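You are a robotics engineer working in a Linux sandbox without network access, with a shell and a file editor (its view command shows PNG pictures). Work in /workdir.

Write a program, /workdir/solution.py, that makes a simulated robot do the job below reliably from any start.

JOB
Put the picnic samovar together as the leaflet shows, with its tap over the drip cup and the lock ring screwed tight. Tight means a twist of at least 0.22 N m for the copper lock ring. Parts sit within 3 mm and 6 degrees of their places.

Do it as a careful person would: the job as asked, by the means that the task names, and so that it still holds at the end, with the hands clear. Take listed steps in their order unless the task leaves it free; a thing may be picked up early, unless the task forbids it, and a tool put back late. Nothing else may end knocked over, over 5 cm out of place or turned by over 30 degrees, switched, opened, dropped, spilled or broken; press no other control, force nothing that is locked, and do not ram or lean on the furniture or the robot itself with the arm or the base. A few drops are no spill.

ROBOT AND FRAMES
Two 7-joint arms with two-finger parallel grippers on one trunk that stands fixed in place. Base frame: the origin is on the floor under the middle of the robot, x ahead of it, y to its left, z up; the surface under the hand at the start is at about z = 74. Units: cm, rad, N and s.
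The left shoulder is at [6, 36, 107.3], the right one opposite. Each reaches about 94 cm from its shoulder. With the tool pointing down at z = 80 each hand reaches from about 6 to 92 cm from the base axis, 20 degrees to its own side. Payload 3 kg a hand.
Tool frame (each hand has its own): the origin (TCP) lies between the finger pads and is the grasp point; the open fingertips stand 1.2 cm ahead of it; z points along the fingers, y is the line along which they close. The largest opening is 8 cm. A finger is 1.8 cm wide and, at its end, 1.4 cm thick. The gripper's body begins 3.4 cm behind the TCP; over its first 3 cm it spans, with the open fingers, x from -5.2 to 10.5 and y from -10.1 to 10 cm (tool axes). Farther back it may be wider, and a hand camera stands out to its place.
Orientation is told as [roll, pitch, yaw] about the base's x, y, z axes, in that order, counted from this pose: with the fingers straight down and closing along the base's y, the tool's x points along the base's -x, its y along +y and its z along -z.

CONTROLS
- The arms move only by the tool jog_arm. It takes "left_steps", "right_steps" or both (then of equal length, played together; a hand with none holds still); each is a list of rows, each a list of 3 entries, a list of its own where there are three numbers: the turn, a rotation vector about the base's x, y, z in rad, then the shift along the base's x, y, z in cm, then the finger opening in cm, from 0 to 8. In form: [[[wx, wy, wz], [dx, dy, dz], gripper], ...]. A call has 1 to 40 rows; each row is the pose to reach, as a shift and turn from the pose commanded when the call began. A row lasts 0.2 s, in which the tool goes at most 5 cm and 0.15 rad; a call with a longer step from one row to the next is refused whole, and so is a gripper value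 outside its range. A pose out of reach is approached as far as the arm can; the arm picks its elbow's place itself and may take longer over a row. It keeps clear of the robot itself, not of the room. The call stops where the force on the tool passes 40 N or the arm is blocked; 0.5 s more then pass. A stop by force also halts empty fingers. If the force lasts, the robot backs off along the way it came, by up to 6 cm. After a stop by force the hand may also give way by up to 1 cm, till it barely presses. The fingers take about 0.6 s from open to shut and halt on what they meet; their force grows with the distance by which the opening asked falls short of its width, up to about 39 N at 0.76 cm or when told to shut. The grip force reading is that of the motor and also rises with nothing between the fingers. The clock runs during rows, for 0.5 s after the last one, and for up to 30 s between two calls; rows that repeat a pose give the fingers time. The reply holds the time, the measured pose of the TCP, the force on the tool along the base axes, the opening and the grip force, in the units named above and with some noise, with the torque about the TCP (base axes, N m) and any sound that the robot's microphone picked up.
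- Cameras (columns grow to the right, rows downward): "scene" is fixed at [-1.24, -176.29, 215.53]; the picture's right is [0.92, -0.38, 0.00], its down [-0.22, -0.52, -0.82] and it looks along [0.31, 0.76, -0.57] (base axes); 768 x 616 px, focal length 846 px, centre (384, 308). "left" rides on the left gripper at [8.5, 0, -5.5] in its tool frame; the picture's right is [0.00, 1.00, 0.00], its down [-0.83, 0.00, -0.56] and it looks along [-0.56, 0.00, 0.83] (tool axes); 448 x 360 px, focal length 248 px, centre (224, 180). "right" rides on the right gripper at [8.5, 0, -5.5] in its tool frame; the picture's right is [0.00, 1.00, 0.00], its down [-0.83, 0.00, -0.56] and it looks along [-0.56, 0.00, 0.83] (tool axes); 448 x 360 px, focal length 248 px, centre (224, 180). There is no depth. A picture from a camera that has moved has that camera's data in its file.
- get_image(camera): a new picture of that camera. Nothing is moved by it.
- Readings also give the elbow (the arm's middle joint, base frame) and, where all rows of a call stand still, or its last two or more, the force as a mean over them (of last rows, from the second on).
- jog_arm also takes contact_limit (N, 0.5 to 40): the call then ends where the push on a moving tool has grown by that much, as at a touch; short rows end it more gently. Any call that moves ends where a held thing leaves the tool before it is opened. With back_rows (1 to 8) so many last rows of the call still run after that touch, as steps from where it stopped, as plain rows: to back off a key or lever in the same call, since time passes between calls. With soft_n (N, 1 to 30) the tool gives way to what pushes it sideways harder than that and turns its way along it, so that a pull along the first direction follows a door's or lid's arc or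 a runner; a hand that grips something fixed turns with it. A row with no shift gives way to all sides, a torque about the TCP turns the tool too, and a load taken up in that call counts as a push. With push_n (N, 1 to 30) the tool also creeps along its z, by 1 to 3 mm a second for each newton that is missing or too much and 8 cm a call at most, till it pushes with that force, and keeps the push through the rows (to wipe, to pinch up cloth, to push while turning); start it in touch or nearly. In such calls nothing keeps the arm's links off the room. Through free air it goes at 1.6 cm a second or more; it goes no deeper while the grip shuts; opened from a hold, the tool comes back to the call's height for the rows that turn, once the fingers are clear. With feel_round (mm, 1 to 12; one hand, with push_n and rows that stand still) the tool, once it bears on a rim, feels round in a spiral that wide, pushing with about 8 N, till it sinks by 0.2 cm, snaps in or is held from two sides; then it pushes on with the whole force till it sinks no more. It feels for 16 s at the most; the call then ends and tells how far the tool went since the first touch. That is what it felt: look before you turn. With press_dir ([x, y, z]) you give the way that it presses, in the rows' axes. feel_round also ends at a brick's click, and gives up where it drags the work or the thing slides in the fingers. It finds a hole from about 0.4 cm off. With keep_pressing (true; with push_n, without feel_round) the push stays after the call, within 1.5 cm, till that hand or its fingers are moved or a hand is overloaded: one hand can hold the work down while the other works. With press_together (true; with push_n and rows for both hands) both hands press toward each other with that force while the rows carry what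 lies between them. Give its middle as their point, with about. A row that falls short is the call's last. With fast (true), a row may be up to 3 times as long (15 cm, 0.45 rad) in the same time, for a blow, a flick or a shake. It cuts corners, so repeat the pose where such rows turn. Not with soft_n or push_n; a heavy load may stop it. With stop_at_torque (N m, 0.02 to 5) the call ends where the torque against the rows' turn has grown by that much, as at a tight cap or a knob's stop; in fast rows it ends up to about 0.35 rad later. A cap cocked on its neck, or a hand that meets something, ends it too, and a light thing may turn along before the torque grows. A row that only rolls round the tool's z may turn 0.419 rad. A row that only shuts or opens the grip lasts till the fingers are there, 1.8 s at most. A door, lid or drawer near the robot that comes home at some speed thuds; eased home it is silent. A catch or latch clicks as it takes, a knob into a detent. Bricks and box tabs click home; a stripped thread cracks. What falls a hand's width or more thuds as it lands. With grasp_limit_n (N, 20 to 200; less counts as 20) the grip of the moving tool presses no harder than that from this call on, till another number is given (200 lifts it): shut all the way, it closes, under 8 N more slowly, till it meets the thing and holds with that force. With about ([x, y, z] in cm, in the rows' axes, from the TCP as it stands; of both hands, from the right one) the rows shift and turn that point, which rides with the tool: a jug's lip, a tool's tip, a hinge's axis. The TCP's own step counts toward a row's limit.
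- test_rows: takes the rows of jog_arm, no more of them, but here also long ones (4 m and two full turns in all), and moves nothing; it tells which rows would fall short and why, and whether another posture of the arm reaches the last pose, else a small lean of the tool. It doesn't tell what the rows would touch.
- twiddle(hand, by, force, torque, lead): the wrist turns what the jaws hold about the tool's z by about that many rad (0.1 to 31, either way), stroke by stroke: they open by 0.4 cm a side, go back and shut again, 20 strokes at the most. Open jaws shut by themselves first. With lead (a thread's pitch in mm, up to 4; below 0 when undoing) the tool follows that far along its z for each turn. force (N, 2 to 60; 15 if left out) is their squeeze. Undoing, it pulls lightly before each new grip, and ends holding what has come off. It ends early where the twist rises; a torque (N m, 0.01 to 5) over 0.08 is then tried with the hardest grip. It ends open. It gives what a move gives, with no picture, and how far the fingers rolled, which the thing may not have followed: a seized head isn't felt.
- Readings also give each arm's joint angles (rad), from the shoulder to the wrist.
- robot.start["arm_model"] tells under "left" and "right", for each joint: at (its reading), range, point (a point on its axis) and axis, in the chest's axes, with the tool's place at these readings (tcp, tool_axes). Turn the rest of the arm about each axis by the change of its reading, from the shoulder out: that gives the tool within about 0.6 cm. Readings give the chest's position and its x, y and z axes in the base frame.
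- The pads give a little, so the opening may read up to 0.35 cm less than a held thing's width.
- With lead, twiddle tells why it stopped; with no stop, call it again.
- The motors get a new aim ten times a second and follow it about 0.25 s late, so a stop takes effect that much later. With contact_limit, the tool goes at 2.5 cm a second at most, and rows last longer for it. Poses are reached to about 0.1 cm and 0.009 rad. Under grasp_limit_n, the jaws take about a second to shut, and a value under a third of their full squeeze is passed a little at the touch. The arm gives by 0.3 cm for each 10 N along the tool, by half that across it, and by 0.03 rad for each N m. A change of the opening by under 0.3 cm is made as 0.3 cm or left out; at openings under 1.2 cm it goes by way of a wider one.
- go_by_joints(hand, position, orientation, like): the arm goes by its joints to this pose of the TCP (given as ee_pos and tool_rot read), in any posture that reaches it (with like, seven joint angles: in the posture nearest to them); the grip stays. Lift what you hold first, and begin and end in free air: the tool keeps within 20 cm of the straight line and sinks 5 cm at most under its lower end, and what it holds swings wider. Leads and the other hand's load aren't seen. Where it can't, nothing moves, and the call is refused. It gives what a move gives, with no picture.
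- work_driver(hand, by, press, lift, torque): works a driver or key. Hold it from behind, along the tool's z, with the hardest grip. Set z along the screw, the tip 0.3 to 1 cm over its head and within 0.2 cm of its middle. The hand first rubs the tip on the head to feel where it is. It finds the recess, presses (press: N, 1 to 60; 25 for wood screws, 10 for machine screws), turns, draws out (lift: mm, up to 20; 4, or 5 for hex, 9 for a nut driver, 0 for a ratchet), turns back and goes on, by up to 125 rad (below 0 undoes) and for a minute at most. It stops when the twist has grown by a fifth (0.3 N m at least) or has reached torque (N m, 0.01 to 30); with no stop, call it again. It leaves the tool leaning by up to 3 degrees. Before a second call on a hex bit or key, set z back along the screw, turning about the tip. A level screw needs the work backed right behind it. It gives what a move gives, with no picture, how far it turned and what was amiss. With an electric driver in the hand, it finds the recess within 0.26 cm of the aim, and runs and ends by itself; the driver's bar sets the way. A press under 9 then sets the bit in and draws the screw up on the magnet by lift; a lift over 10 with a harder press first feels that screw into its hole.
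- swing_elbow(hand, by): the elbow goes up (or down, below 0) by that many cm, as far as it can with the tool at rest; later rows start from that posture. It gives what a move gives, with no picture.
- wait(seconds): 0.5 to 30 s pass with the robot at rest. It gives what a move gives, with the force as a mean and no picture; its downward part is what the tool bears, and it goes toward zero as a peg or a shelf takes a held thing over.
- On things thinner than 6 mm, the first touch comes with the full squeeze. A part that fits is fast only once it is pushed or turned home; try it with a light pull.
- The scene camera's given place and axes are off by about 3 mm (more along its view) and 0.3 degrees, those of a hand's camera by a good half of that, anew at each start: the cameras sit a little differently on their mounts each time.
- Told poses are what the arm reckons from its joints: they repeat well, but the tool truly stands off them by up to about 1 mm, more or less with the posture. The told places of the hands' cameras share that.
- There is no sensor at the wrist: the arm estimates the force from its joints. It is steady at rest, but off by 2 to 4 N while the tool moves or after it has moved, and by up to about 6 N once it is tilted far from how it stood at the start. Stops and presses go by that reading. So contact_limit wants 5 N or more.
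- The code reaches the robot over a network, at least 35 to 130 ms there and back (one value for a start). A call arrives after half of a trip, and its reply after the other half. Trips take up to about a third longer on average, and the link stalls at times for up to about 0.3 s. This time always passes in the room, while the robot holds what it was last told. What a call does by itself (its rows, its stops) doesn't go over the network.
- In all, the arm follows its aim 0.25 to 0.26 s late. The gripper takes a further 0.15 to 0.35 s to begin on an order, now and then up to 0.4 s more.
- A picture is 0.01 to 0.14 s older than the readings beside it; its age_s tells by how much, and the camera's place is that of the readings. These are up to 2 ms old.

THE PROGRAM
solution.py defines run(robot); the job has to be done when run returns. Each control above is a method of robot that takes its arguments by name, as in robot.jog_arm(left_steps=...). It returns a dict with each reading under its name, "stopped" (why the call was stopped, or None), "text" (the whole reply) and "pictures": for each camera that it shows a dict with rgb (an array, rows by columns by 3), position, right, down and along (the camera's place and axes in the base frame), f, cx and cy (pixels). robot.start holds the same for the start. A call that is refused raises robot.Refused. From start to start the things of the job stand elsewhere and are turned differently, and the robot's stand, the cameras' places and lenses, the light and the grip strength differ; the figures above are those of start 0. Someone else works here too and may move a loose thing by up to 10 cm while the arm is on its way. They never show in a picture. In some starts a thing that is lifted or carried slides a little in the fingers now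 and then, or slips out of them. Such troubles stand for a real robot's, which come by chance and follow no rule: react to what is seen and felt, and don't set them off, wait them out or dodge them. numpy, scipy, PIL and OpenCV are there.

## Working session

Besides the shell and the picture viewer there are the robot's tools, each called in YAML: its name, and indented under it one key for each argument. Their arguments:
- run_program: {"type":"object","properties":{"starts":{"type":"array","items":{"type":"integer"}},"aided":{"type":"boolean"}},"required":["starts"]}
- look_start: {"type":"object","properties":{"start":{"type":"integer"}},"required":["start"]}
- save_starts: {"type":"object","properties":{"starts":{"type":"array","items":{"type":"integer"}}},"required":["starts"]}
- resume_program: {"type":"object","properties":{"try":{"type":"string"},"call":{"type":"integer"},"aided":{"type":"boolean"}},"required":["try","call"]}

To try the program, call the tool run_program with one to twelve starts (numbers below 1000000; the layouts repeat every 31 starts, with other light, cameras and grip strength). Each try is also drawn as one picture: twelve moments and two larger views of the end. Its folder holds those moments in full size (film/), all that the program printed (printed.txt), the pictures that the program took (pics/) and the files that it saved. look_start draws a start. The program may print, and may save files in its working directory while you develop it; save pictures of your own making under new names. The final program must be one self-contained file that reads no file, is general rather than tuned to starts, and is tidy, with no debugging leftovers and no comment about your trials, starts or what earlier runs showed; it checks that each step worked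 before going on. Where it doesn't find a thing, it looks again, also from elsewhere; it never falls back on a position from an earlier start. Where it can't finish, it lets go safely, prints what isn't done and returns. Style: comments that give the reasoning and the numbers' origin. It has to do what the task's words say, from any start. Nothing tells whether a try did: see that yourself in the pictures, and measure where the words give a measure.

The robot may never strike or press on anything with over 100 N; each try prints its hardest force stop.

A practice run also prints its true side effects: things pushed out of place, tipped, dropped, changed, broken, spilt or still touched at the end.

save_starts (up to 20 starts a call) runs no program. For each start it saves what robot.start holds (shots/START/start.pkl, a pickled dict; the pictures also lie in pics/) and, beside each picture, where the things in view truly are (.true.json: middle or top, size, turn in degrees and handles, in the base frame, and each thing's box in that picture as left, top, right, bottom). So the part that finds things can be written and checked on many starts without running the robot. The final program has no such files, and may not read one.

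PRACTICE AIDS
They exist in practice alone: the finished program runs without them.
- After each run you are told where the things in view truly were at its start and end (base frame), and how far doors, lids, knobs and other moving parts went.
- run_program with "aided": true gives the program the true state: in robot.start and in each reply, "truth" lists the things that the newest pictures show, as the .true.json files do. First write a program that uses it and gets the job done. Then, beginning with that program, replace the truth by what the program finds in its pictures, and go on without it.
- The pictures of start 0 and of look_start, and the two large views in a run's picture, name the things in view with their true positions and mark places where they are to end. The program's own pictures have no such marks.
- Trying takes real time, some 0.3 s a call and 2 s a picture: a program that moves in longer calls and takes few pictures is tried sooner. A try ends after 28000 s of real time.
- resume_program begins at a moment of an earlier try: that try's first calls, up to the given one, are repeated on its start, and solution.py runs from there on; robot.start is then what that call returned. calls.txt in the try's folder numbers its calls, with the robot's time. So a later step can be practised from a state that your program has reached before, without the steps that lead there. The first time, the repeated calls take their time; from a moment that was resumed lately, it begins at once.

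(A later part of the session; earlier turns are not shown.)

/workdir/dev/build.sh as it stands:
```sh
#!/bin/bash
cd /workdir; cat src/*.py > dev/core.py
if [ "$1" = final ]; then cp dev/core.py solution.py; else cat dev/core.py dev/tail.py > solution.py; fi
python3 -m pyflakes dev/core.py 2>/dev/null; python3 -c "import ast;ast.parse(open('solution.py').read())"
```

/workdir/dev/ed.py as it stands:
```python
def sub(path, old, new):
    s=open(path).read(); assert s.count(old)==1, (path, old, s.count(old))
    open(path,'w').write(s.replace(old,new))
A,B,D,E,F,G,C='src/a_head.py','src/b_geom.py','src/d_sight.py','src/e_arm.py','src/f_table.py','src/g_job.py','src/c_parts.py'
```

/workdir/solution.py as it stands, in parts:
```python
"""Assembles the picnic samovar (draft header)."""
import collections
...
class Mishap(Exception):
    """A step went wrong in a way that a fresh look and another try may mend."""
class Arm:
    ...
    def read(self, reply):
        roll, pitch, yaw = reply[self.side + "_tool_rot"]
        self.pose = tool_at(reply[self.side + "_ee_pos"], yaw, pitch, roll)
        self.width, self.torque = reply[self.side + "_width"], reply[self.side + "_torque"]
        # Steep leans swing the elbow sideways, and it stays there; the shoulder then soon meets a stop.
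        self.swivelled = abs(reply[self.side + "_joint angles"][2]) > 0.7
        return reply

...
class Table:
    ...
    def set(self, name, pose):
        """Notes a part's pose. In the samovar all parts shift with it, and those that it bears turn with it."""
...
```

View /workdir/runs/058_start17/leaf.png

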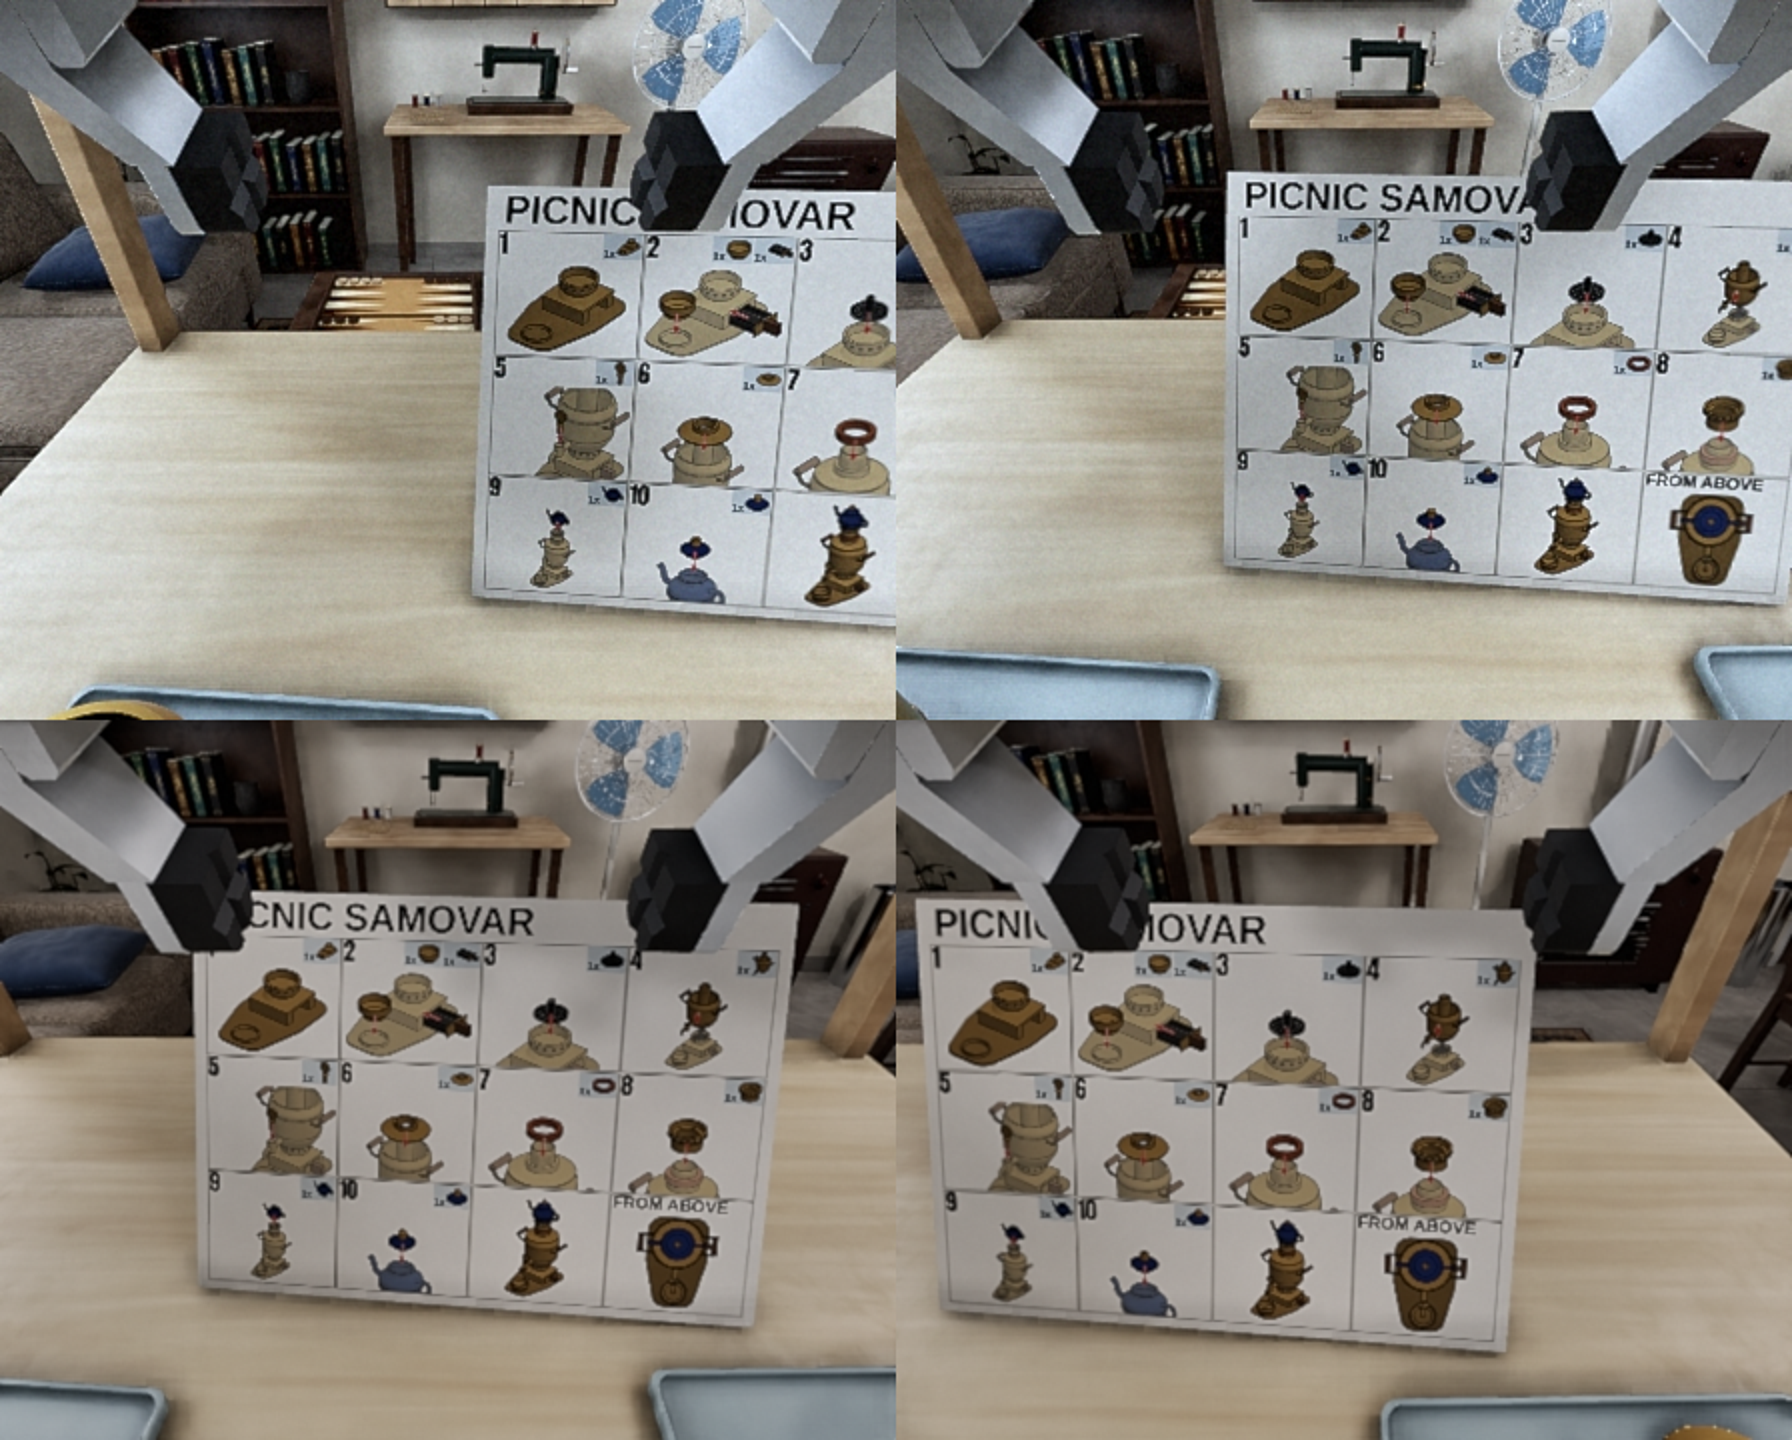

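View /workdir/runs/058_start3/leaf.png

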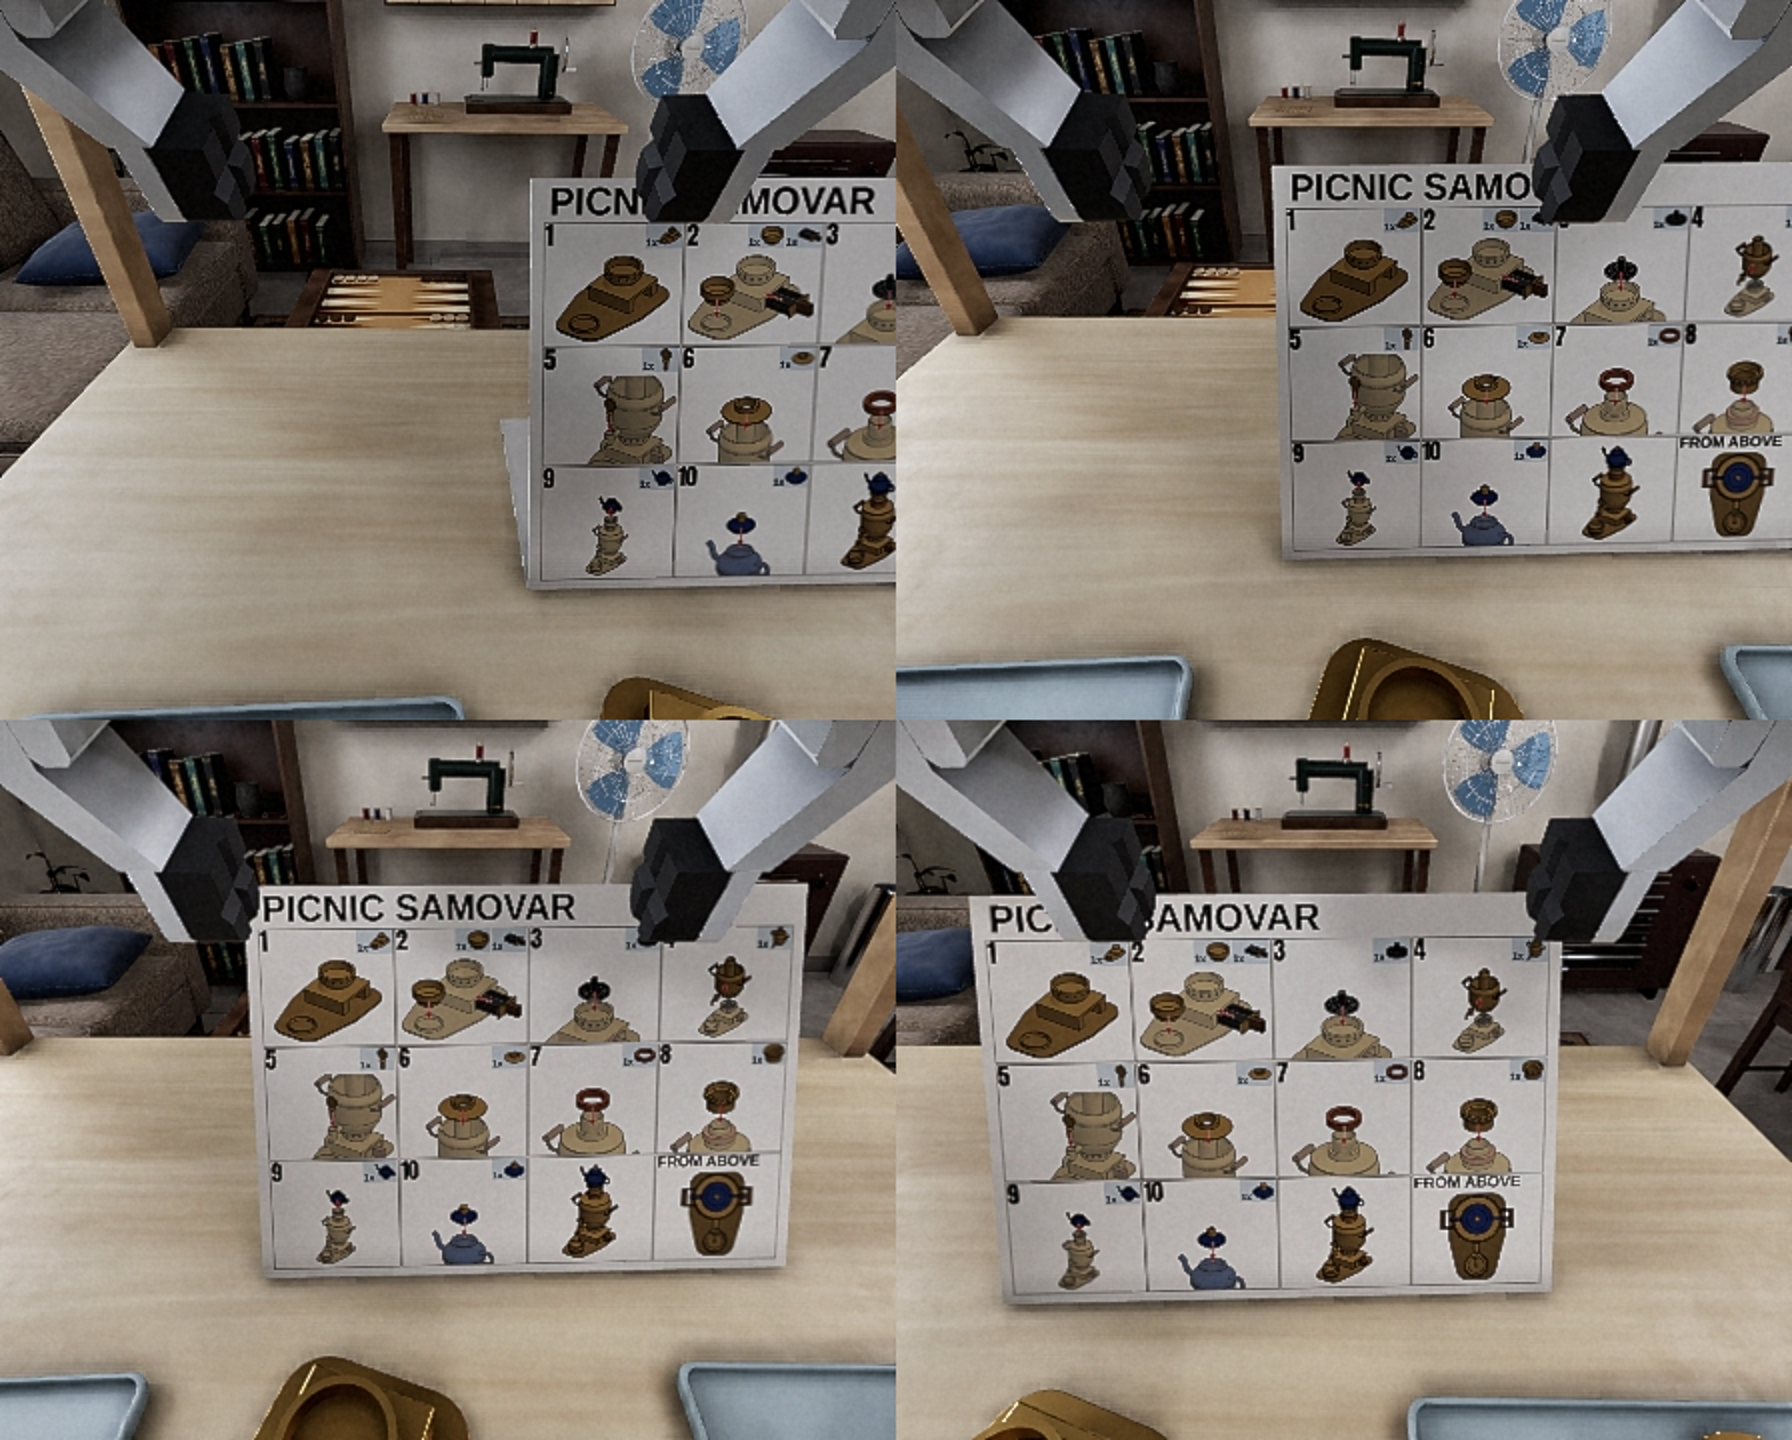

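```bash
cd /workdir && cp -r src dev/src_ctx12 && python - <<'E'
import sys; sys.path.append('/workdir/dev')
from ed import *
sub(A, '"""Assembles the picnic samovar (draft header)."""', '''"""Puts the picnic samovar together as its leaflet shows, and screws the lock ring tight.

The leaflet's steps: 1 foot, 2 drip cup and ash drawer, 3 grate, 4 tank with its tap over the cup,
5 tap key with its bow across the tap, 6 lid, 7 lock ring, 8 crown, 9 pot, 10 cover.

Each part has a small solid model. The cameras give no depth, so a part's pose is found by laying its
model's edges on the edges in a hand camera's pictures. The same models give the clearances by which
arm, grasp and way are chosen. A part is measured from afar, from over it, between the open fingers,
in the hand, and at last in its seat, to which it is lowered by touch. One hand turns the ring while
the other keeps the tank from turning along.

Whatever is not seen or felt as expected raises a Mishap. The hands are then freed, the table is
surveyed anew, and the first open step is tried again.

Units are cm, rad and N. Poses are 4 x 4 matrices, in the base frame unless told otherwise.
"""''')
E
awk 'length>120 {print FILENAME": "FNR}' src/*.py; sh dev/build.sh final; python3 -m pyflakes solution.py; python3 - <<'E'
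import ast,re,collections
src=open('/workdir/solution.py').read()
t=ast.parse(src)
names=set()
for n in ast.walk(t):
    if isinstance(n,(ast.FunctionDef,ast.ClassDef)): names.add(n.name)
for n in t.body:
    if isinstance(n,ast.Assign):
        for x in ast.walk(n):
            if isinstance(x,ast.Name) and isinstance(x.ctx,ast.Store): names.add(x.id)
for c in t.body:
    if isinstance(c,ast.ClassDef):
        for n in ast.walk(c):
            if isinstance(n,ast.Attribute) and isinstance(n.ctx,ast.Store): names.add(n.attr)
        for n in c.body:
            if isinstance(n,ast.Assign):
                for x in ast.walk(n):
                    if isinstance(x,ast.Name) and isinstance(x.ctx,ast.Store): names.add(x.id)
uses=collections.Counter()
for n in ast.walk(t):
    if isinstance(n,ast.Name) and isinstance(n.ctx,ast.Load): uses[n.id]+=1
    if isinstance(n,ast.Attribute) and isinstance(n.ctx,ast.Load): uses[n.attr]+=1
print("unused:",[n for n in names if not uses[n]])
# unused locals / params
for f in ast.walk(t):
    if isinstance(f,ast.FunctionDef):
        st={x.id for x in ast.walk(f) if isinstance(x,ast.Name) and isinstance(x.ctx,ast.Store)}|{a.arg for a in f.args.args}
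        ld={x.id for x in ast.walk(f) if isinstance(x,ast.Name) and isinstance(x.ctx,ast.Load)}
        u=st-ld-{'_','self'}
        if u: print(f.name,u)
E
grep -n -i "trial\|start [0-9]\|runs\?\b\|debug\|truth\|TODO\|open(" solution.py; python3 --version
```

```text
unused: ['__init__']
1159:    def reopen(self, name):
1424:        trial, cost = self.imagine(foot=site), 0
1427:                cost += trial.standing_plan(name, trial.seat(name), arms).cost
1428:            trial.poses[name] = trial.seat(name)
1429:        return cost + trial.plan_twist(arms)[0]
2068:        self.table.reopen("key")
2102:            table.reopen(PARTS[name].on)
2104:            table.reopen("cup")
2116:    def run(self):
2134:def run(robot):
2137:        job.run()
Python 3.13.15
python3.13: No module named pyflakes
```

```bash
cd /workdir && sed -i 's/\btrial\b/mock_up/g' src/f_table.py && awk 'length>120 {print FILENAME": "FNR}' src/*.py; sh dev/build.sh; tail -3 solution.py | cut -c1-80
```

```text
    try: _run(_Robot(robot))
    except Exception: traceback.print_exc(file=_LOG); print(traceback.format_exc
    _log("END", round(time.time() - _T0), "s real"); pickle.dump(_SHOTS, open("s
```

run_program:
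  starts: [109,110,111,112,124,125,126,127,128,129,130,131]
  aided: true

```text
start 109: the program ran to its end; ended at 574 s after 322 calls; force stops 0; side effects: none; picture: runs/059_start109/film.png
truly, at the start (base frame, cm): samovar foot middle [80.3, -3.3, 77.0], turned -103.0 degrees; ash drawer middle [66.8, -22.9, 75.6], turned -93.0 degrees; samovar tank middle [77.9, 38.0, 82.5], turned -85.0 degrees; iron grate middle [74.9, 25.2, 76.0], turned -85.0 degrees; samovar ring lid middle [84.7, -34.5, 75.9], turned -93.0 degrees; tap key middle [66.0, 24.4, 77.2], turned -85.0 degrees; brass drip cup middle [64.9, 31.3, 75.9], turned -85.0 degrees; samovar crown middle [74.6, -35.9, 76.1], turned -93.0 degrees; blue china cover middle [66.1, -34.9, 76.1], turned -93.0 degrees; blue china pot middle [79.9, -22.0, 77.5], turned -93.0 degrees; copper lock ring middle [63.8, 39.8, 75.2], turned -85.0 degrees; china teapot tray middle [76.5, -28.0, 74.7], turned -93.0 degrees; samovar tank tray middle [75.2, 33.8, 74.9], turned -85.0 degrees
truly, at the end (base frame, cm): samovar foot middle [69.8, 5.7, 77.0], turned -103.0 degrees; ash drawer middle [73.4, 2.7, 75.4], turned -103.0 degrees; samovar tank middle [71.3, 5.3, 87.1], turned -102.0 degrees; samovar ring lid middle [74.1, 4.8, 91.2], turned -45.0 degrees; tap key middle [65.8, 6.5, 84.4], turned -103.0 degrees; brass drip cup middle [63.4, 7.2, 75.7], turned -82.0 degrees; samovar crown middle [74.1, 4.7, 95.2], turned -120.0 degrees; blue china cover middle [74.0, 4.8, 102.6], turned -61.0 degrees; blue china pot middle [74.1, 5.0, 98.8], turned -102.0 degrees; copper lock ring middle [74.1, 4.7, 93.1], turned -120.0 degrees; samovar tank tray middle [75.2, 33.8, 74.9],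 turned -85.0 degrees; china teapot tray middle [76.5, -28.0, 74.7], turned -93.0 degrees
calls 322 time 574.3 pictures 76

start 110: the program ran to its end; ended at 659 s after 369 calls; force stops 0; side effects: none; picture: runs/059_start110/film.png
truly, at the start (base frame, cm): samovar foot middle [68.9, -6.4, 77.0], turned -92.0 degrees; ash drawer middle [64.5, -27.6, 75.6], turned -89.0 degrees; samovar tank middle [77.2, 31.0, 82.5], turned -93.0 degrees; iron grate middle [72.4, 18.8, 76.0], turned -93.0 degrees; samovar ring lid middle [83.1, -37.9, 75.9], turned -89.0 degrees; tap key middle [63.4, 19.3, 77.2], turned -93.0 degrees; brass drip cup middle [63.3, 26.3, 75.9], turned -93.0 degrees; samovar crown middle [73.1, -40.1, 76.1], turned -89.0 degrees; blue china cover middle [64.6, -39.7, 76.1], turned -89.0 degrees; blue china pot middle [77.4, -25.8, 77.5], turned -89.0 degrees; copper lock ring middle [63.5, 34.8, 75.2], turned -93.0 degrees; samovar tank tray middle [73.9, 27.2, 74.9], turned -93.0 degrees; china teapot tray middle [74.5, -32.1, 74.7], turned -89.0 degrees
truly, at the end (base frame, cm): samovar foot middle [69.1, 0.0, 77.0], turned -98.0 degrees; ash drawer middle [73.0, -2.8, 75.4], turned -97.0 degrees; samovar tank middle [70.6, -0.1, 87.1], turned -97.0 degrees; samovar ring lid middle [73.4, -0.5, 91.2], turned -66.0 degrees; tap key middle [65.1, 0.6, 84.4], turned -97.0 degrees; brass drip cup middle [62.4, 0.8, 75.7], turned -99.0 degrees; samovar crown middle [73.5, -0.5, 95.2], turned -7.0 degrees; blue china cover middle [73.6, -0.5, 102.6], turned -65.0 degrees; blue china pot middle [73.5, -0.3, 98.8], turned -97.0 degrees; copper lock ring middle [73.5, -0.5, 93.1], turned -124.0 degrees; china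 teapot tray middle [74.5, -32.1, 74.7], turned -89.0 degrees; samovar tank tray middle [73.9, 27.2, 74.9], turned -93.0 degrees
the ring is not where it was; trying again
calls 369 time 658.4 pictures 88

start 111: the program ran to its end; ended at 679 s after 373 calls; force stops 0; side effects: none; picture: runs/059_start111/film.png
truly, at the start (base frame, cm): samovar foot middle [75.3, -6.8, 77.0], turned -74.0 degrees; ash drawer middle [67.9, -30.5, 75.6], turned -90.0 degrees; samovar tank middle [82.4, 30.3, 82.5], turned -86.0 degrees; iron grate middle [79.2, 17.5, 76.0], turned -86.0 degrees; samovar ring lid middle [86.4, -41.0, 75.9], turned -90.0 degrees; tap key middle [70.2, 16.9, 77.2], turned -86.0 degrees; brass drip cup middle [69.3, 23.8, 75.9], turned -86.0 degrees; samovar crown middle [76.4, -43.0, 76.1], turned -90.0 degrees; blue china cover middle [67.9, -42.5, 76.1], turned -90.0 degrees; blue china pot middle [80.9, -28.8, 77.5], turned -90.0 degrees; copper lock ring middle [68.4, 32.3, 75.2], turned -86.0 degrees; china teapot tray middle [77.9, -35.0, 74.7], turned -90.0 degrees
truly, at the end (base frame, cm): samovar foot middle [72.1, -0.8, 77.0], turned -94.0 degrees; ash drawer middle [76.1, -3.3, 75.4], turned -94.0 degrees; samovar tank middle [73.3, -1.0, 87.1], turned -94.0 degrees; samovar ring lid middle [76.2, -1.2, 91.2], turned -51.0 degrees; tap key middle [67.8, -0.6, 84.4], turned -94.0 degrees; brass drip cup middle [65.4, -0.4, 75.7], turned -157.0 degrees; samovar crown middle [76.2, -1.2, 95.2], turned -4.0 degrees; blue china cover middle [76.2, -1.1, 102.6], turned -69.0 degrees; blue china pot middle [76.2, -0.8, 98.8], turned -94.0 degrees; copper lock ring middle [76.2, -1.2, 93.1], turned -127.0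 degrees; china teapot tray middle [77.9, -35.0, 74.7], turned -90.0 degrees
the cup slipped out of the fingers; trying again
calls 373 time 678.8 pictures 89

start 112: the program ran to its end; ended at 613 s after 340 calls; force stops 0; side effects: none; picture: runs/059_start112/film.png
truly, at the start (base frame, cm): samovar foot middle [76.6, -5.1, 77.0], turned -95.0 degrees; ash drawer middle [65.9, -29.1, 75.6], turned -88.0 degrees; samovar tank middle [77.3, 29.0, 82.5], turned -84.0 degrees; iron grate middle [74.5, 16.1, 76.0], turned -84.0 degrees; samovar ring lid middle [84.7, -39.1, 75.9], turned -88.0 degrees; tap key middle [65.6, 15.2, 77.2], turned -84.0 degrees; brass drip cup middle [64.3, 22.1, 75.9], turned -84.0 degrees; samovar crown middle [74.8, -41.4, 76.1], turned -88.0 degrees; blue china cover middle [66.2, -41.1, 76.1], turned -88.0 degrees; blue china pot middle [78.8, -27.1, 77.5], turned -88.0 degrees; copper lock ring middle [63.1, 30.5, 75.2], turned -84.0 degrees; china teapot tray middle [76.0, -33.4, 74.7], turned -88.0 degrees; samovar tank tray middle [74.6, 24.7, 74.9], turned -84.0 degrees
truly, at the end (base frame, cm): samovar foot middle [70.9, -0.4, 77.0], turned -98.0 degrees; ash drawer middle [74.8, -3.1, 75.4], turned -98.0 degrees; samovar tank middle [72.3, -0.7, 87.1], turned -97.0 degrees; samovar ring lid middle [75.2, -1.0, 91.2], turned -51.0 degrees; tap key middle [66.8, 0.0, 84.4], turned -97.0 degrees; brass drip cup middle [64.3, 0.5, 75.7], turned -91.0 degrees; samovar crown middle [75.3, -1.0, 95.2], turned -6.0 degrees; blue china cover middle [75.4, -1.0, 102.6], turned -66.0 degrees; blue china pot middle [75.3, -0.8, 98.8], turned -97.0 degrees; copper lock ring middle [75.2, -1.0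, 93.1], turned -112.0 degrees; samovar tank tray middle [74.6, 24.7, 74.9], turned -84.0 degrees; china teapot tray middle [76.0, -33.4, 74.7], turned -88.0 degrees
the foot slipped out of the fingers; trying again
calls 340 time 612.9 pictures 82

start 124: the program ran to its end; ended at 573 s after 327 calls; force stops 0; side effects: none; picture: runs/059_start124/film.png
truly, at the start (base frame, cm): samovar foot middle [72.1, 0.0, 77.0], turned -93.0 degrees; ash drawer middle [63.3, -31.0, 75.6], turned -87.0 degrees; samovar tank middle [77.9, 32.2, 82.5], turned -91.0 degrees; iron grate middle [73.6, 19.8, 76.0], turned -91.0 degrees; samovar ring lid middle [82.3, -40.5, 75.9], turned -87.0 degrees; tap key middle [64.6, 20.0, 77.2], turned -91.0 degrees; brass drip cup middle [64.2, 27.0, 75.9], turned -91.0 degrees; samovar crown middle [72.4, -43.0, 76.1], turned -87.0 degrees; blue china cover middle [63.9, -43.0, 76.1], turned -87.0 degrees; blue china pot middle [76.1, -28.6, 77.5], turned -87.0 degrees; copper lock ring middle [64.1, 35.5, 75.2], turned -91.0 degrees; china teapot tray middle [73.5, -35.0, 74.7], turned -87.0 degrees; samovar tank tray middle [74.7, 28.3, 74.9], turned -91.0 degrees
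truly, at the end (base frame, cm): samovar foot middle [70.6, 0.4, 77.0], turned -100.0 degrees; ash drawer middle [74.4, -2.4, 75.4], turned -100.0 degrees; samovar tank middle [72.1, 0.2, 87.1], turned -98.0 degrees; samovar ring lid middle [75.0, -0.3, 91.2], turned -65.0 degrees; tap key middle [66.5, 0.9, 84.4], turned -98.0 degrees; brass drip cup middle [64.0, 1.5, 75.7], turned -160.0 degrees; samovar crown middle [75.0, -0.2, 95.2], turned -6.0 degrees; blue china cover middle [75.1, -0.2, 102.6], turned -65.0 degrees; blue china pot middle [75.1, 0.0, 98.8], turned -99.0 degrees; copper lock ring middle [75.0, -0.2, 93.1], turned -122.0 degrees; china teapot tray middle [73.5, -35.0, 74.7], turned -87.0 degrees; samovar tank tray middle [74.7, 28.3, 74.9], turned -91.0 degrees
calls 327 time 573.3 pictures 77

start 125: the program ran to its end; ended at 727 s after 421 calls; force stops 0; side effects: none; picture: runs/059_start125/film.png
truly, at the start (base frame, cm): samovar foot middle [80.5, -6.0, 77.0], turned -109.0 degrees; ash drawer middle [64.3, -38.1, 75.6], turned -82.0 degrees; samovar tank middle [76.2, 23.5, 82.5], turned -89.0 degrees; iron grate middle [72.3, 11.0, 76.0], turned -89.0 degrees; samovar ring lid middle [84.0, -46.1, 75.9], turned -82.0 degrees; tap key middle [63.3, 10.8, 77.2], turned -89.0 degrees; brass drip cup middle [62.7, 17.8, 75.9], turned -89.0 degrees; samovar crown middle [74.4, -49.4, 76.1], turned -82.0 degrees; blue china cover middle [65.9, -50.0, 76.1], turned -82.0 degrees; blue china pot middle [76.9, -34.7, 77.5], turned -82.0 degrees; copper lock ring middle [62.3, 26.3, 75.2], turned -89.0 degrees; samovar tank tray middle [73.2, 19.5, 74.9], turned -89.0 degrees
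truly, at the end (base frame, cm): samovar foot middle [69.8, -1.9, 77.0], turned -102.0 degrees; ash drawer middle [73.5, -5.0, 75.4], turned -102.0 degrees; samovar tank middle [71.3, -2.0, 87.1], turned -102.0 degrees; samovar ring lid middle [74.1, -2.6, 91.2], turned -8.0 degrees; tap key middle [65.8, -0.8, 84.4], turned -101.0 degrees; brass drip cup middle [63.3, -0.5, 75.7], turned -96.0 degrees; samovar crown middle [74.1, -2.6, 95.2], turned -5.0 degrees; blue china cover middle [74.0, -2.4, 102.6], turned -40.0 degrees; blue china pot middle [74.0, -2.3, 98.8], turned -102.0 degrees; copper lock ring middle [74.1, -2.7, 93.1], turned -111.0 degrees; samovar tank tray middle [73.2, 19.5, 74.9], turned -89.0 degrees; china teapot tray middle [74.8, -41.3, 74.7], turned -82.0 degrees
the lid slipped out of the fingers; trying again
calls 421 time 727.0 pictures 98

start 126: the program ran to its end; ended at 749 s after 426 calls; force stops 0; side effects: none; picture: runs/059_start126/film.png
truly, at the start (base frame, cm): samovar foot middle [72.3, 0.3, 77.0], turned -91.0 degrees; ash drawer middle [65.6, -29.9, 75.6], turned -86.0 degrees; samovar tank middle [77.8, 32.0, 82.5], turned -82.0 degrees; iron grate middle [75.5, 19.0, 76.0], turned -82.0 degrees; samovar ring lid middle [84.9, -39.0, 75.9], turned -86.0 degrees; tap key middle [66.6, 17.8, 77.2], turned -82.0 degrees; brass drip cup middle [65.1, 24.6, 75.9], turned -82.0 degrees; samovar crown middle [75.0, -41.7, 76.1], turned -86.0 degrees; blue china cover middle [66.5, -41.9, 76.1], turned -86.0 degrees; blue china pot middle [78.4, -27.2, 77.5], turned -86.0 degrees; copper lock ring middle [63.6, 33.0, 75.2], turned -82.0 degrees; samovar tank tray middle [75.3, 27.6, 74.9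], turned -82.0 degrees; china teapot tray middle [75.9, -33.6, 74.7], turned -86.0 degrees
truly, at the end (base frame, cm): samovar foot middle [70.8, 0.8, 77.0], turned -97.0 degrees; ash drawer middle [74.7, -1.8, 75.4], turned -98.0 degrees; samovar tank middle [72.3, 0.6, 87.1], turned -97.0 degrees; samovar ring lid middle [75.2, 0.2, 91.2], turned -63.0 degrees; tap key middle [66.7, 1.3, 84.4], turned -99.0 degrees; brass drip cup middle [64.2, 1.6, 75.7], turned -104.0 degrees; samovar crown middle [75.2, 0.4, 95.2], turned -55.0 degrees; blue china cover middle [75.1, 0.4, 102.6], turned -63.0 degrees; blue china pot middle [75.2, 0.6, 98.8], turned -96.0 degrees; copper lock ring middle [75.2, 0.3, 93.1], turned -110.0 degrees; china teapot tray middle [75.9, -33.6, 74.7], turned -86.0 degrees; samovar tank tray middle [75.3, 27.6, 74.9], turned -82.0 degrees
the crown slipped out of the fingers; trying again
the pot slipped out of the fingers; trying again
calls 426 time 748.7 pictures 101

start 127: the program ran to its end; ended at 931 s after 537 calls; force stops 0; side effects: none; picture: runs/059_start127/film.png
truly, at the start (base frame, cm): samovar foot middle [79.9, 2.2, 77.0], turned -108.0 degrees; ash drawer middle [64.5, -28.9, 75.6], turned -91.0 degrees; samovar tank middle [76.3, 31.7, 82.5], turned -88.0 degrees; iron grate middle [72.8, 19.0, 76.0], turned -88.0 degrees; samovar ring lid middle [82.9, -39.7, 75.9], turned -91.0 degrees; tap key middle [63.8, 18.7, 77.2], turned -88.0 degrees; brass drip cup middle [63.0, 25.6, 75.9], turned -88.0 degrees; samovar crown middle [72.9, -41.6, 76.1], turned -91.0 degrees; blue china cover middle [64.4, -41.0, 76.1], turned -91.0 degrees; blue china pot middle [77.5, -27.4,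 77.5], turned -91.0 degrees; copper lock ring middle [62.3, 34.1, 75.2], turned -88.0 degrees; samovar tank tray middle [73.4, 27.6, 74.9], turned -88.0 degrees; china teapot tray middle [74.5, -33.6, 74.7], turned -91.0 degrees
truly, at the end (base frame, cm): samovar foot middle [70.9, 3.3, 77.0], turned -100.0 degrees; ash drawer middle [74.6, 0.3, 75.4], turned -100.0 degrees; samovar tank middle [72.4, 3.1, 87.1], turned -99.0 degrees; samovar ring lid middle [75.3, 2.6, 91.2], turned -91.0 degrees; tap key middle [66.9, 4.0, 84.4], turned -99.0 degrees; brass drip cup middle [64.4, 4.4, 75.7], turned -82.0 degrees; samovar crown middle [75.4, 2.7, 95.2], turned -40.0 degrees; blue china cover middle [75.4, 2.7, 102.6], turned -55.0 degrees; blue china pot middle [75.4, 2.9, 98.8], turned -100.0 degrees; copper lock ring middle [75.3, 2.6, 93.1], turned -119.0 degrees; samovar tank tray middle [73.4, 27.6, 74.9], turned -88.0 degrees; china teapot tray middle [74.5, -33.6, 74.7], turned -91.0 degrees
the lid slipped out of the fingers; trying again
the crown slipped out of the fingers; trying again
the crown slipped out of the fingers; trying again
calls 537 time 931.1 pictures 128

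start 128: the program ran to its end; ended at 639 s after 356 calls; force stops 0; side effects: none; picture: runs/059_start128/film.png
truly, at the start (base frame, cm): samovar foot middle [69.7, -4.2, 77.0], turned -91.0 degrees; ash drawer middle [64.5, -28.5, 75.6], turned -92.0 degrees; samovar tank middle [76.7, 32.5, 82.5], turned -92.0 degrees; iron grate middle [72.1, 20.2, 76.0], turned -92.0 degrees; samovar ring lid middle [82.7, -39.6, 75.9], turned -92.0 degrees; tap key middle [63.1, 20.6, 77.2], turned -92.0 degrees; brass drip cup middle [62.9, 27.6, 75.9], turned -92.0 degrees; samovar crown middle [72.6, -41.3, 76.1], turned -92.0 degrees; blue china cover middle [64.1, -40.5, 76.1], turned -92.0 degrees; blue china pot middle [77.5, -27.2, 77.5], turned -92.0 degrees; copper lock ring middle [63.0, 36.1, 75.2], turned -92.0 degrees; samovar tank tray middle [73.5, 28.6, 74.9], turned -92.0 degrees; china teapot tray middle [74.4, -33.3, 74.7], turned -92.0 degrees
truly, at the end (base frame, cm): samovar foot middle [70.3, -2.3, 77.0], turned -95.0 degrees; ash drawer middle [74.4, -4.8, 75.4], turned -94.0 degrees; samovar tank middle [71.7, -2.5, 87.1], turned -96.0 degrees; samovar ring lid middle [74.6, -2.7, 91.2], turned -51.0 degrees; tap key middle [66.1, -2.0, 84.4], turned -95.0 degrees; brass drip cup middle [63.7, -1.8, 75.7], turned -169.0 degrees; samovar crown middle [74.7, -2.7, 95.2], turned -7.0 degrees; blue china cover middle [74.7, -2.8, 102.6], turned -67.0 degrees; blue china pot middle [74.7, -2.5, 98.8], turned -95.0 degrees; copper lock ring middle [74.6, -2.8, 93.1], turned -135.0 degrees; samovar tank tray middle [73.5, 28.6, 74.9], turned -92.0 degrees
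calls 356 time 639.0 pictures 82

start 129: the program ran to its end; ended at 622 s after 345 calls; force stops 0; side effects: none; picture: runs/059_start129/film.png
truly, at the start (base frame, cm): samovar foot middle [71.1, -1.8, 77.0], turned -97.0 degrees; ash drawer middle [64.2, -28.2, 75.6], turned -96.0 degrees; samovar tank middle [77.4, 31.0, 82.5], turned -93.0 degrees; iron grate middle [72.6, 18.7, 76.0], turned -93.0 degrees; samovar ring lid middle [81.5, -40.7, 75.9], turned -96.0 degrees; tap key middle [63.6, 19.2, 77.2], turned -93.0 degrees; brass drip cup middle [63.5, 26.3, 75.9], turned -93.0 degrees; samovar crown middle [71.3, -41.6, 76.1], turned -96.0 degrees; blue china cover middle [62.9, -40.2, 76.1], turned -96.0 degrees; blue china pot middle [77.3, -28.0, 77.5], turned -96.0 degrees; copper lock ring middle [63.7, 34.8, 75.2], turned -93.0 degrees; china teapot tray middle [73.7, -33.8, 74.7], turned -96.0 degrees; samovar tank tray middle [74.1, 27.2, 74.9], turned -93.0 degrees
truly, at the end (base frame, cm): samovar foot middle [71.2, -1.9, 77.0], turned -96.0 degrees; ash drawer middle [75.1, -4.5, 75.4], turned -96.0 degrees; samovar tank middle [72.4, -2.0, 87.1], turned -96.0 degrees; samovar ring lid middle [75.2, -2.3, 91.2], turned -46.0 degrees; tap key middle [66.9, -1.3, 84.4], turned -96.0 degrees; brass drip cup middle [64.4, -1.4, 75.7], turned -170.0 degrees; samovar crown middle [75.4, -2.3, 95.2], turned -117.0 degrees; blue china cover middle [75.4, -2.4, 102.6], turned -72.0 degrees; blue china pot middle [75.3, -2.2, 98.8], turned -96.0 degrees; copper lock ring middle [75.3, -2.3, 93.1], turned -122.0 degrees; china teapot tray middle [73.7, -33.8, 74.7], turned -96.0 degrees
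the lid is not where it was; trying again
calls 345 time 621.9 pictures 84

start 130: the program ran to its end; ended at 594 s after 320 calls; force stops 0; side effects: none; picture: runs/059_start130/film.png
truly, at the start (base frame, cm): samovar foot middle [77.4, -12.2, 77.0], turned -74.0 degrees; ash drawer middle [69.5, -34.6, 75.6], turned -95.0 degrees; samovar tank middle [81.5, 28.2, 82.5], turned -88.0 degrees; iron grate middle [77.9, 15.5, 76.0], turned -88.0 degrees; samovar ring lid middle [87.1, -46.5, 75.9], turned -95.0 degrees; tap key middle [68.9, 15.2, 77.2], turned -88.0 degrees; brass drip cup middle [68.1, 22.1, 75.9], turned -88.0 degrees; samovar crown middle [77.0, -47.7, 76.1], turned -95.0 degrees; blue china cover middle [68.5, -46.6, 76.1], turned -95.0 degrees; blue china pot middle [82.6, -33.9, 77.5], turned -95.0 degrees; copper lock ring middle [67.5, 30.6, 75.2], turned -88.0 degrees; samovar tank tray middle [78.6, 24.1, 74.9], turned -88.0 degrees; china teapot tray middle [79.1, -39.9, 74.7], turned -95.0 degrees
truly, at the end (base frame, cm): samovar foot middle [71.3, -2.7, 77.0], turned -81.0 degrees; ash drawer middle [75.9, -4.2, 75.4], turned -81.0 degrees; samovar tank middle [72.5, -2.4, 87.1], turned -81.0 degrees; samovar ring lid middle [75.3, -2.0, 91.2], turned -54.0 degrees; tap key middle [67.0, -3.3, 84.4], turned -81.0 degrees; brass drip cup middle [64.8, -3.9, 75.7], turned -93.0 degrees; samovar crown middle [75.4, -1.9, 95.2], turned -14.0 degrees; blue china cover middle [75.5, -1.8, 102.6], turned -56.0 degrees; blue china pot middle [75.4, -1.7, 98.8], turned -81.0 degrees; copper lock ring middle [75.4, -2.0, 93.1], turned -114.0 degrees
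Not done: the last check (the pot is not where it was)
calls 320 time 593.6 pictures 76

start 131: the program ran to its end; ended at 658 s after 362 calls; force stops 0; side effects: none; picture: runs/059_start131/film.png
truly, at the start (base frame, cm): samovar foot middle [80.9, 8.4, 77.0], turned -86.0 degrees; ash drawer middle [67.5, -26.4, 75.6], turned -89.0 degrees; samovar tank middle [81.7, 36.0, 82.5], turned -95.0 degrees; iron grate middle [76.5, 24.0, 76.0], turned -95.0 degrees; samovar ring lid middle [86.1, -36.7, 75.9], turned -89.0 degrees; tap key middle [67.6, 24.8, 77.2], turned -95.0 degrees; brass drip cup middle [67.7, 31.8, 75.9], turned -95.0 degrees; samovar crown middle [76.1, -38.8, 76.1], turned -89.0 degrees; blue china cover middle [67.6, -38.4, 76.1], turned -89.0 degrees; blue china pot middle [80.4, -24.5, 77.5], turned -89.0 degrees; copper lock ring middle [68.2, 40.3, 75.2], turned -95.0 degrees; samovar tank tray middle [78.3, 32.3, 74.9], turned -95.0 degrees; china teapot tray middle [77.5, -30.8, 74.7], turned -89.0 degrees
truly, at the end (base frame, cm): samovar foot middle [70.4, 4.4, 77.0], turned -93.0 degrees; ash drawer middle [74.4, 2.0, 75.4], turned -93.0 degrees; samovar tank middle [71.9, 4.3, 87.1], turned -92.0 degrees; samovar ring lid middle [74.8, 4.2, 91.2], turned -47.0 degrees; tap key middle [66.3, 4.5, 84.4], turned -92.0 degrees; brass drip cup middle [63.7, 4.7, 75.7], turned 172.0 degrees; samovar crown middle [74.8, 4.3, 95.2], turned -17.0 degrees; blue china cover middle [74.7, 4.3, 102.6], turned -61.0 degrees; blue china pot middle [74.8, 4.5, 98.8], turned -92.0 degrees; copper lock ring middle [74.8, 4.2, 93.1], turned -134.0 degrees; china teapot tray middle [77.5, -30.8, 74.7],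 turned -89.0 degrees
the crown is not where it was; trying again
calls 362 time 657.8 pictures 87
```

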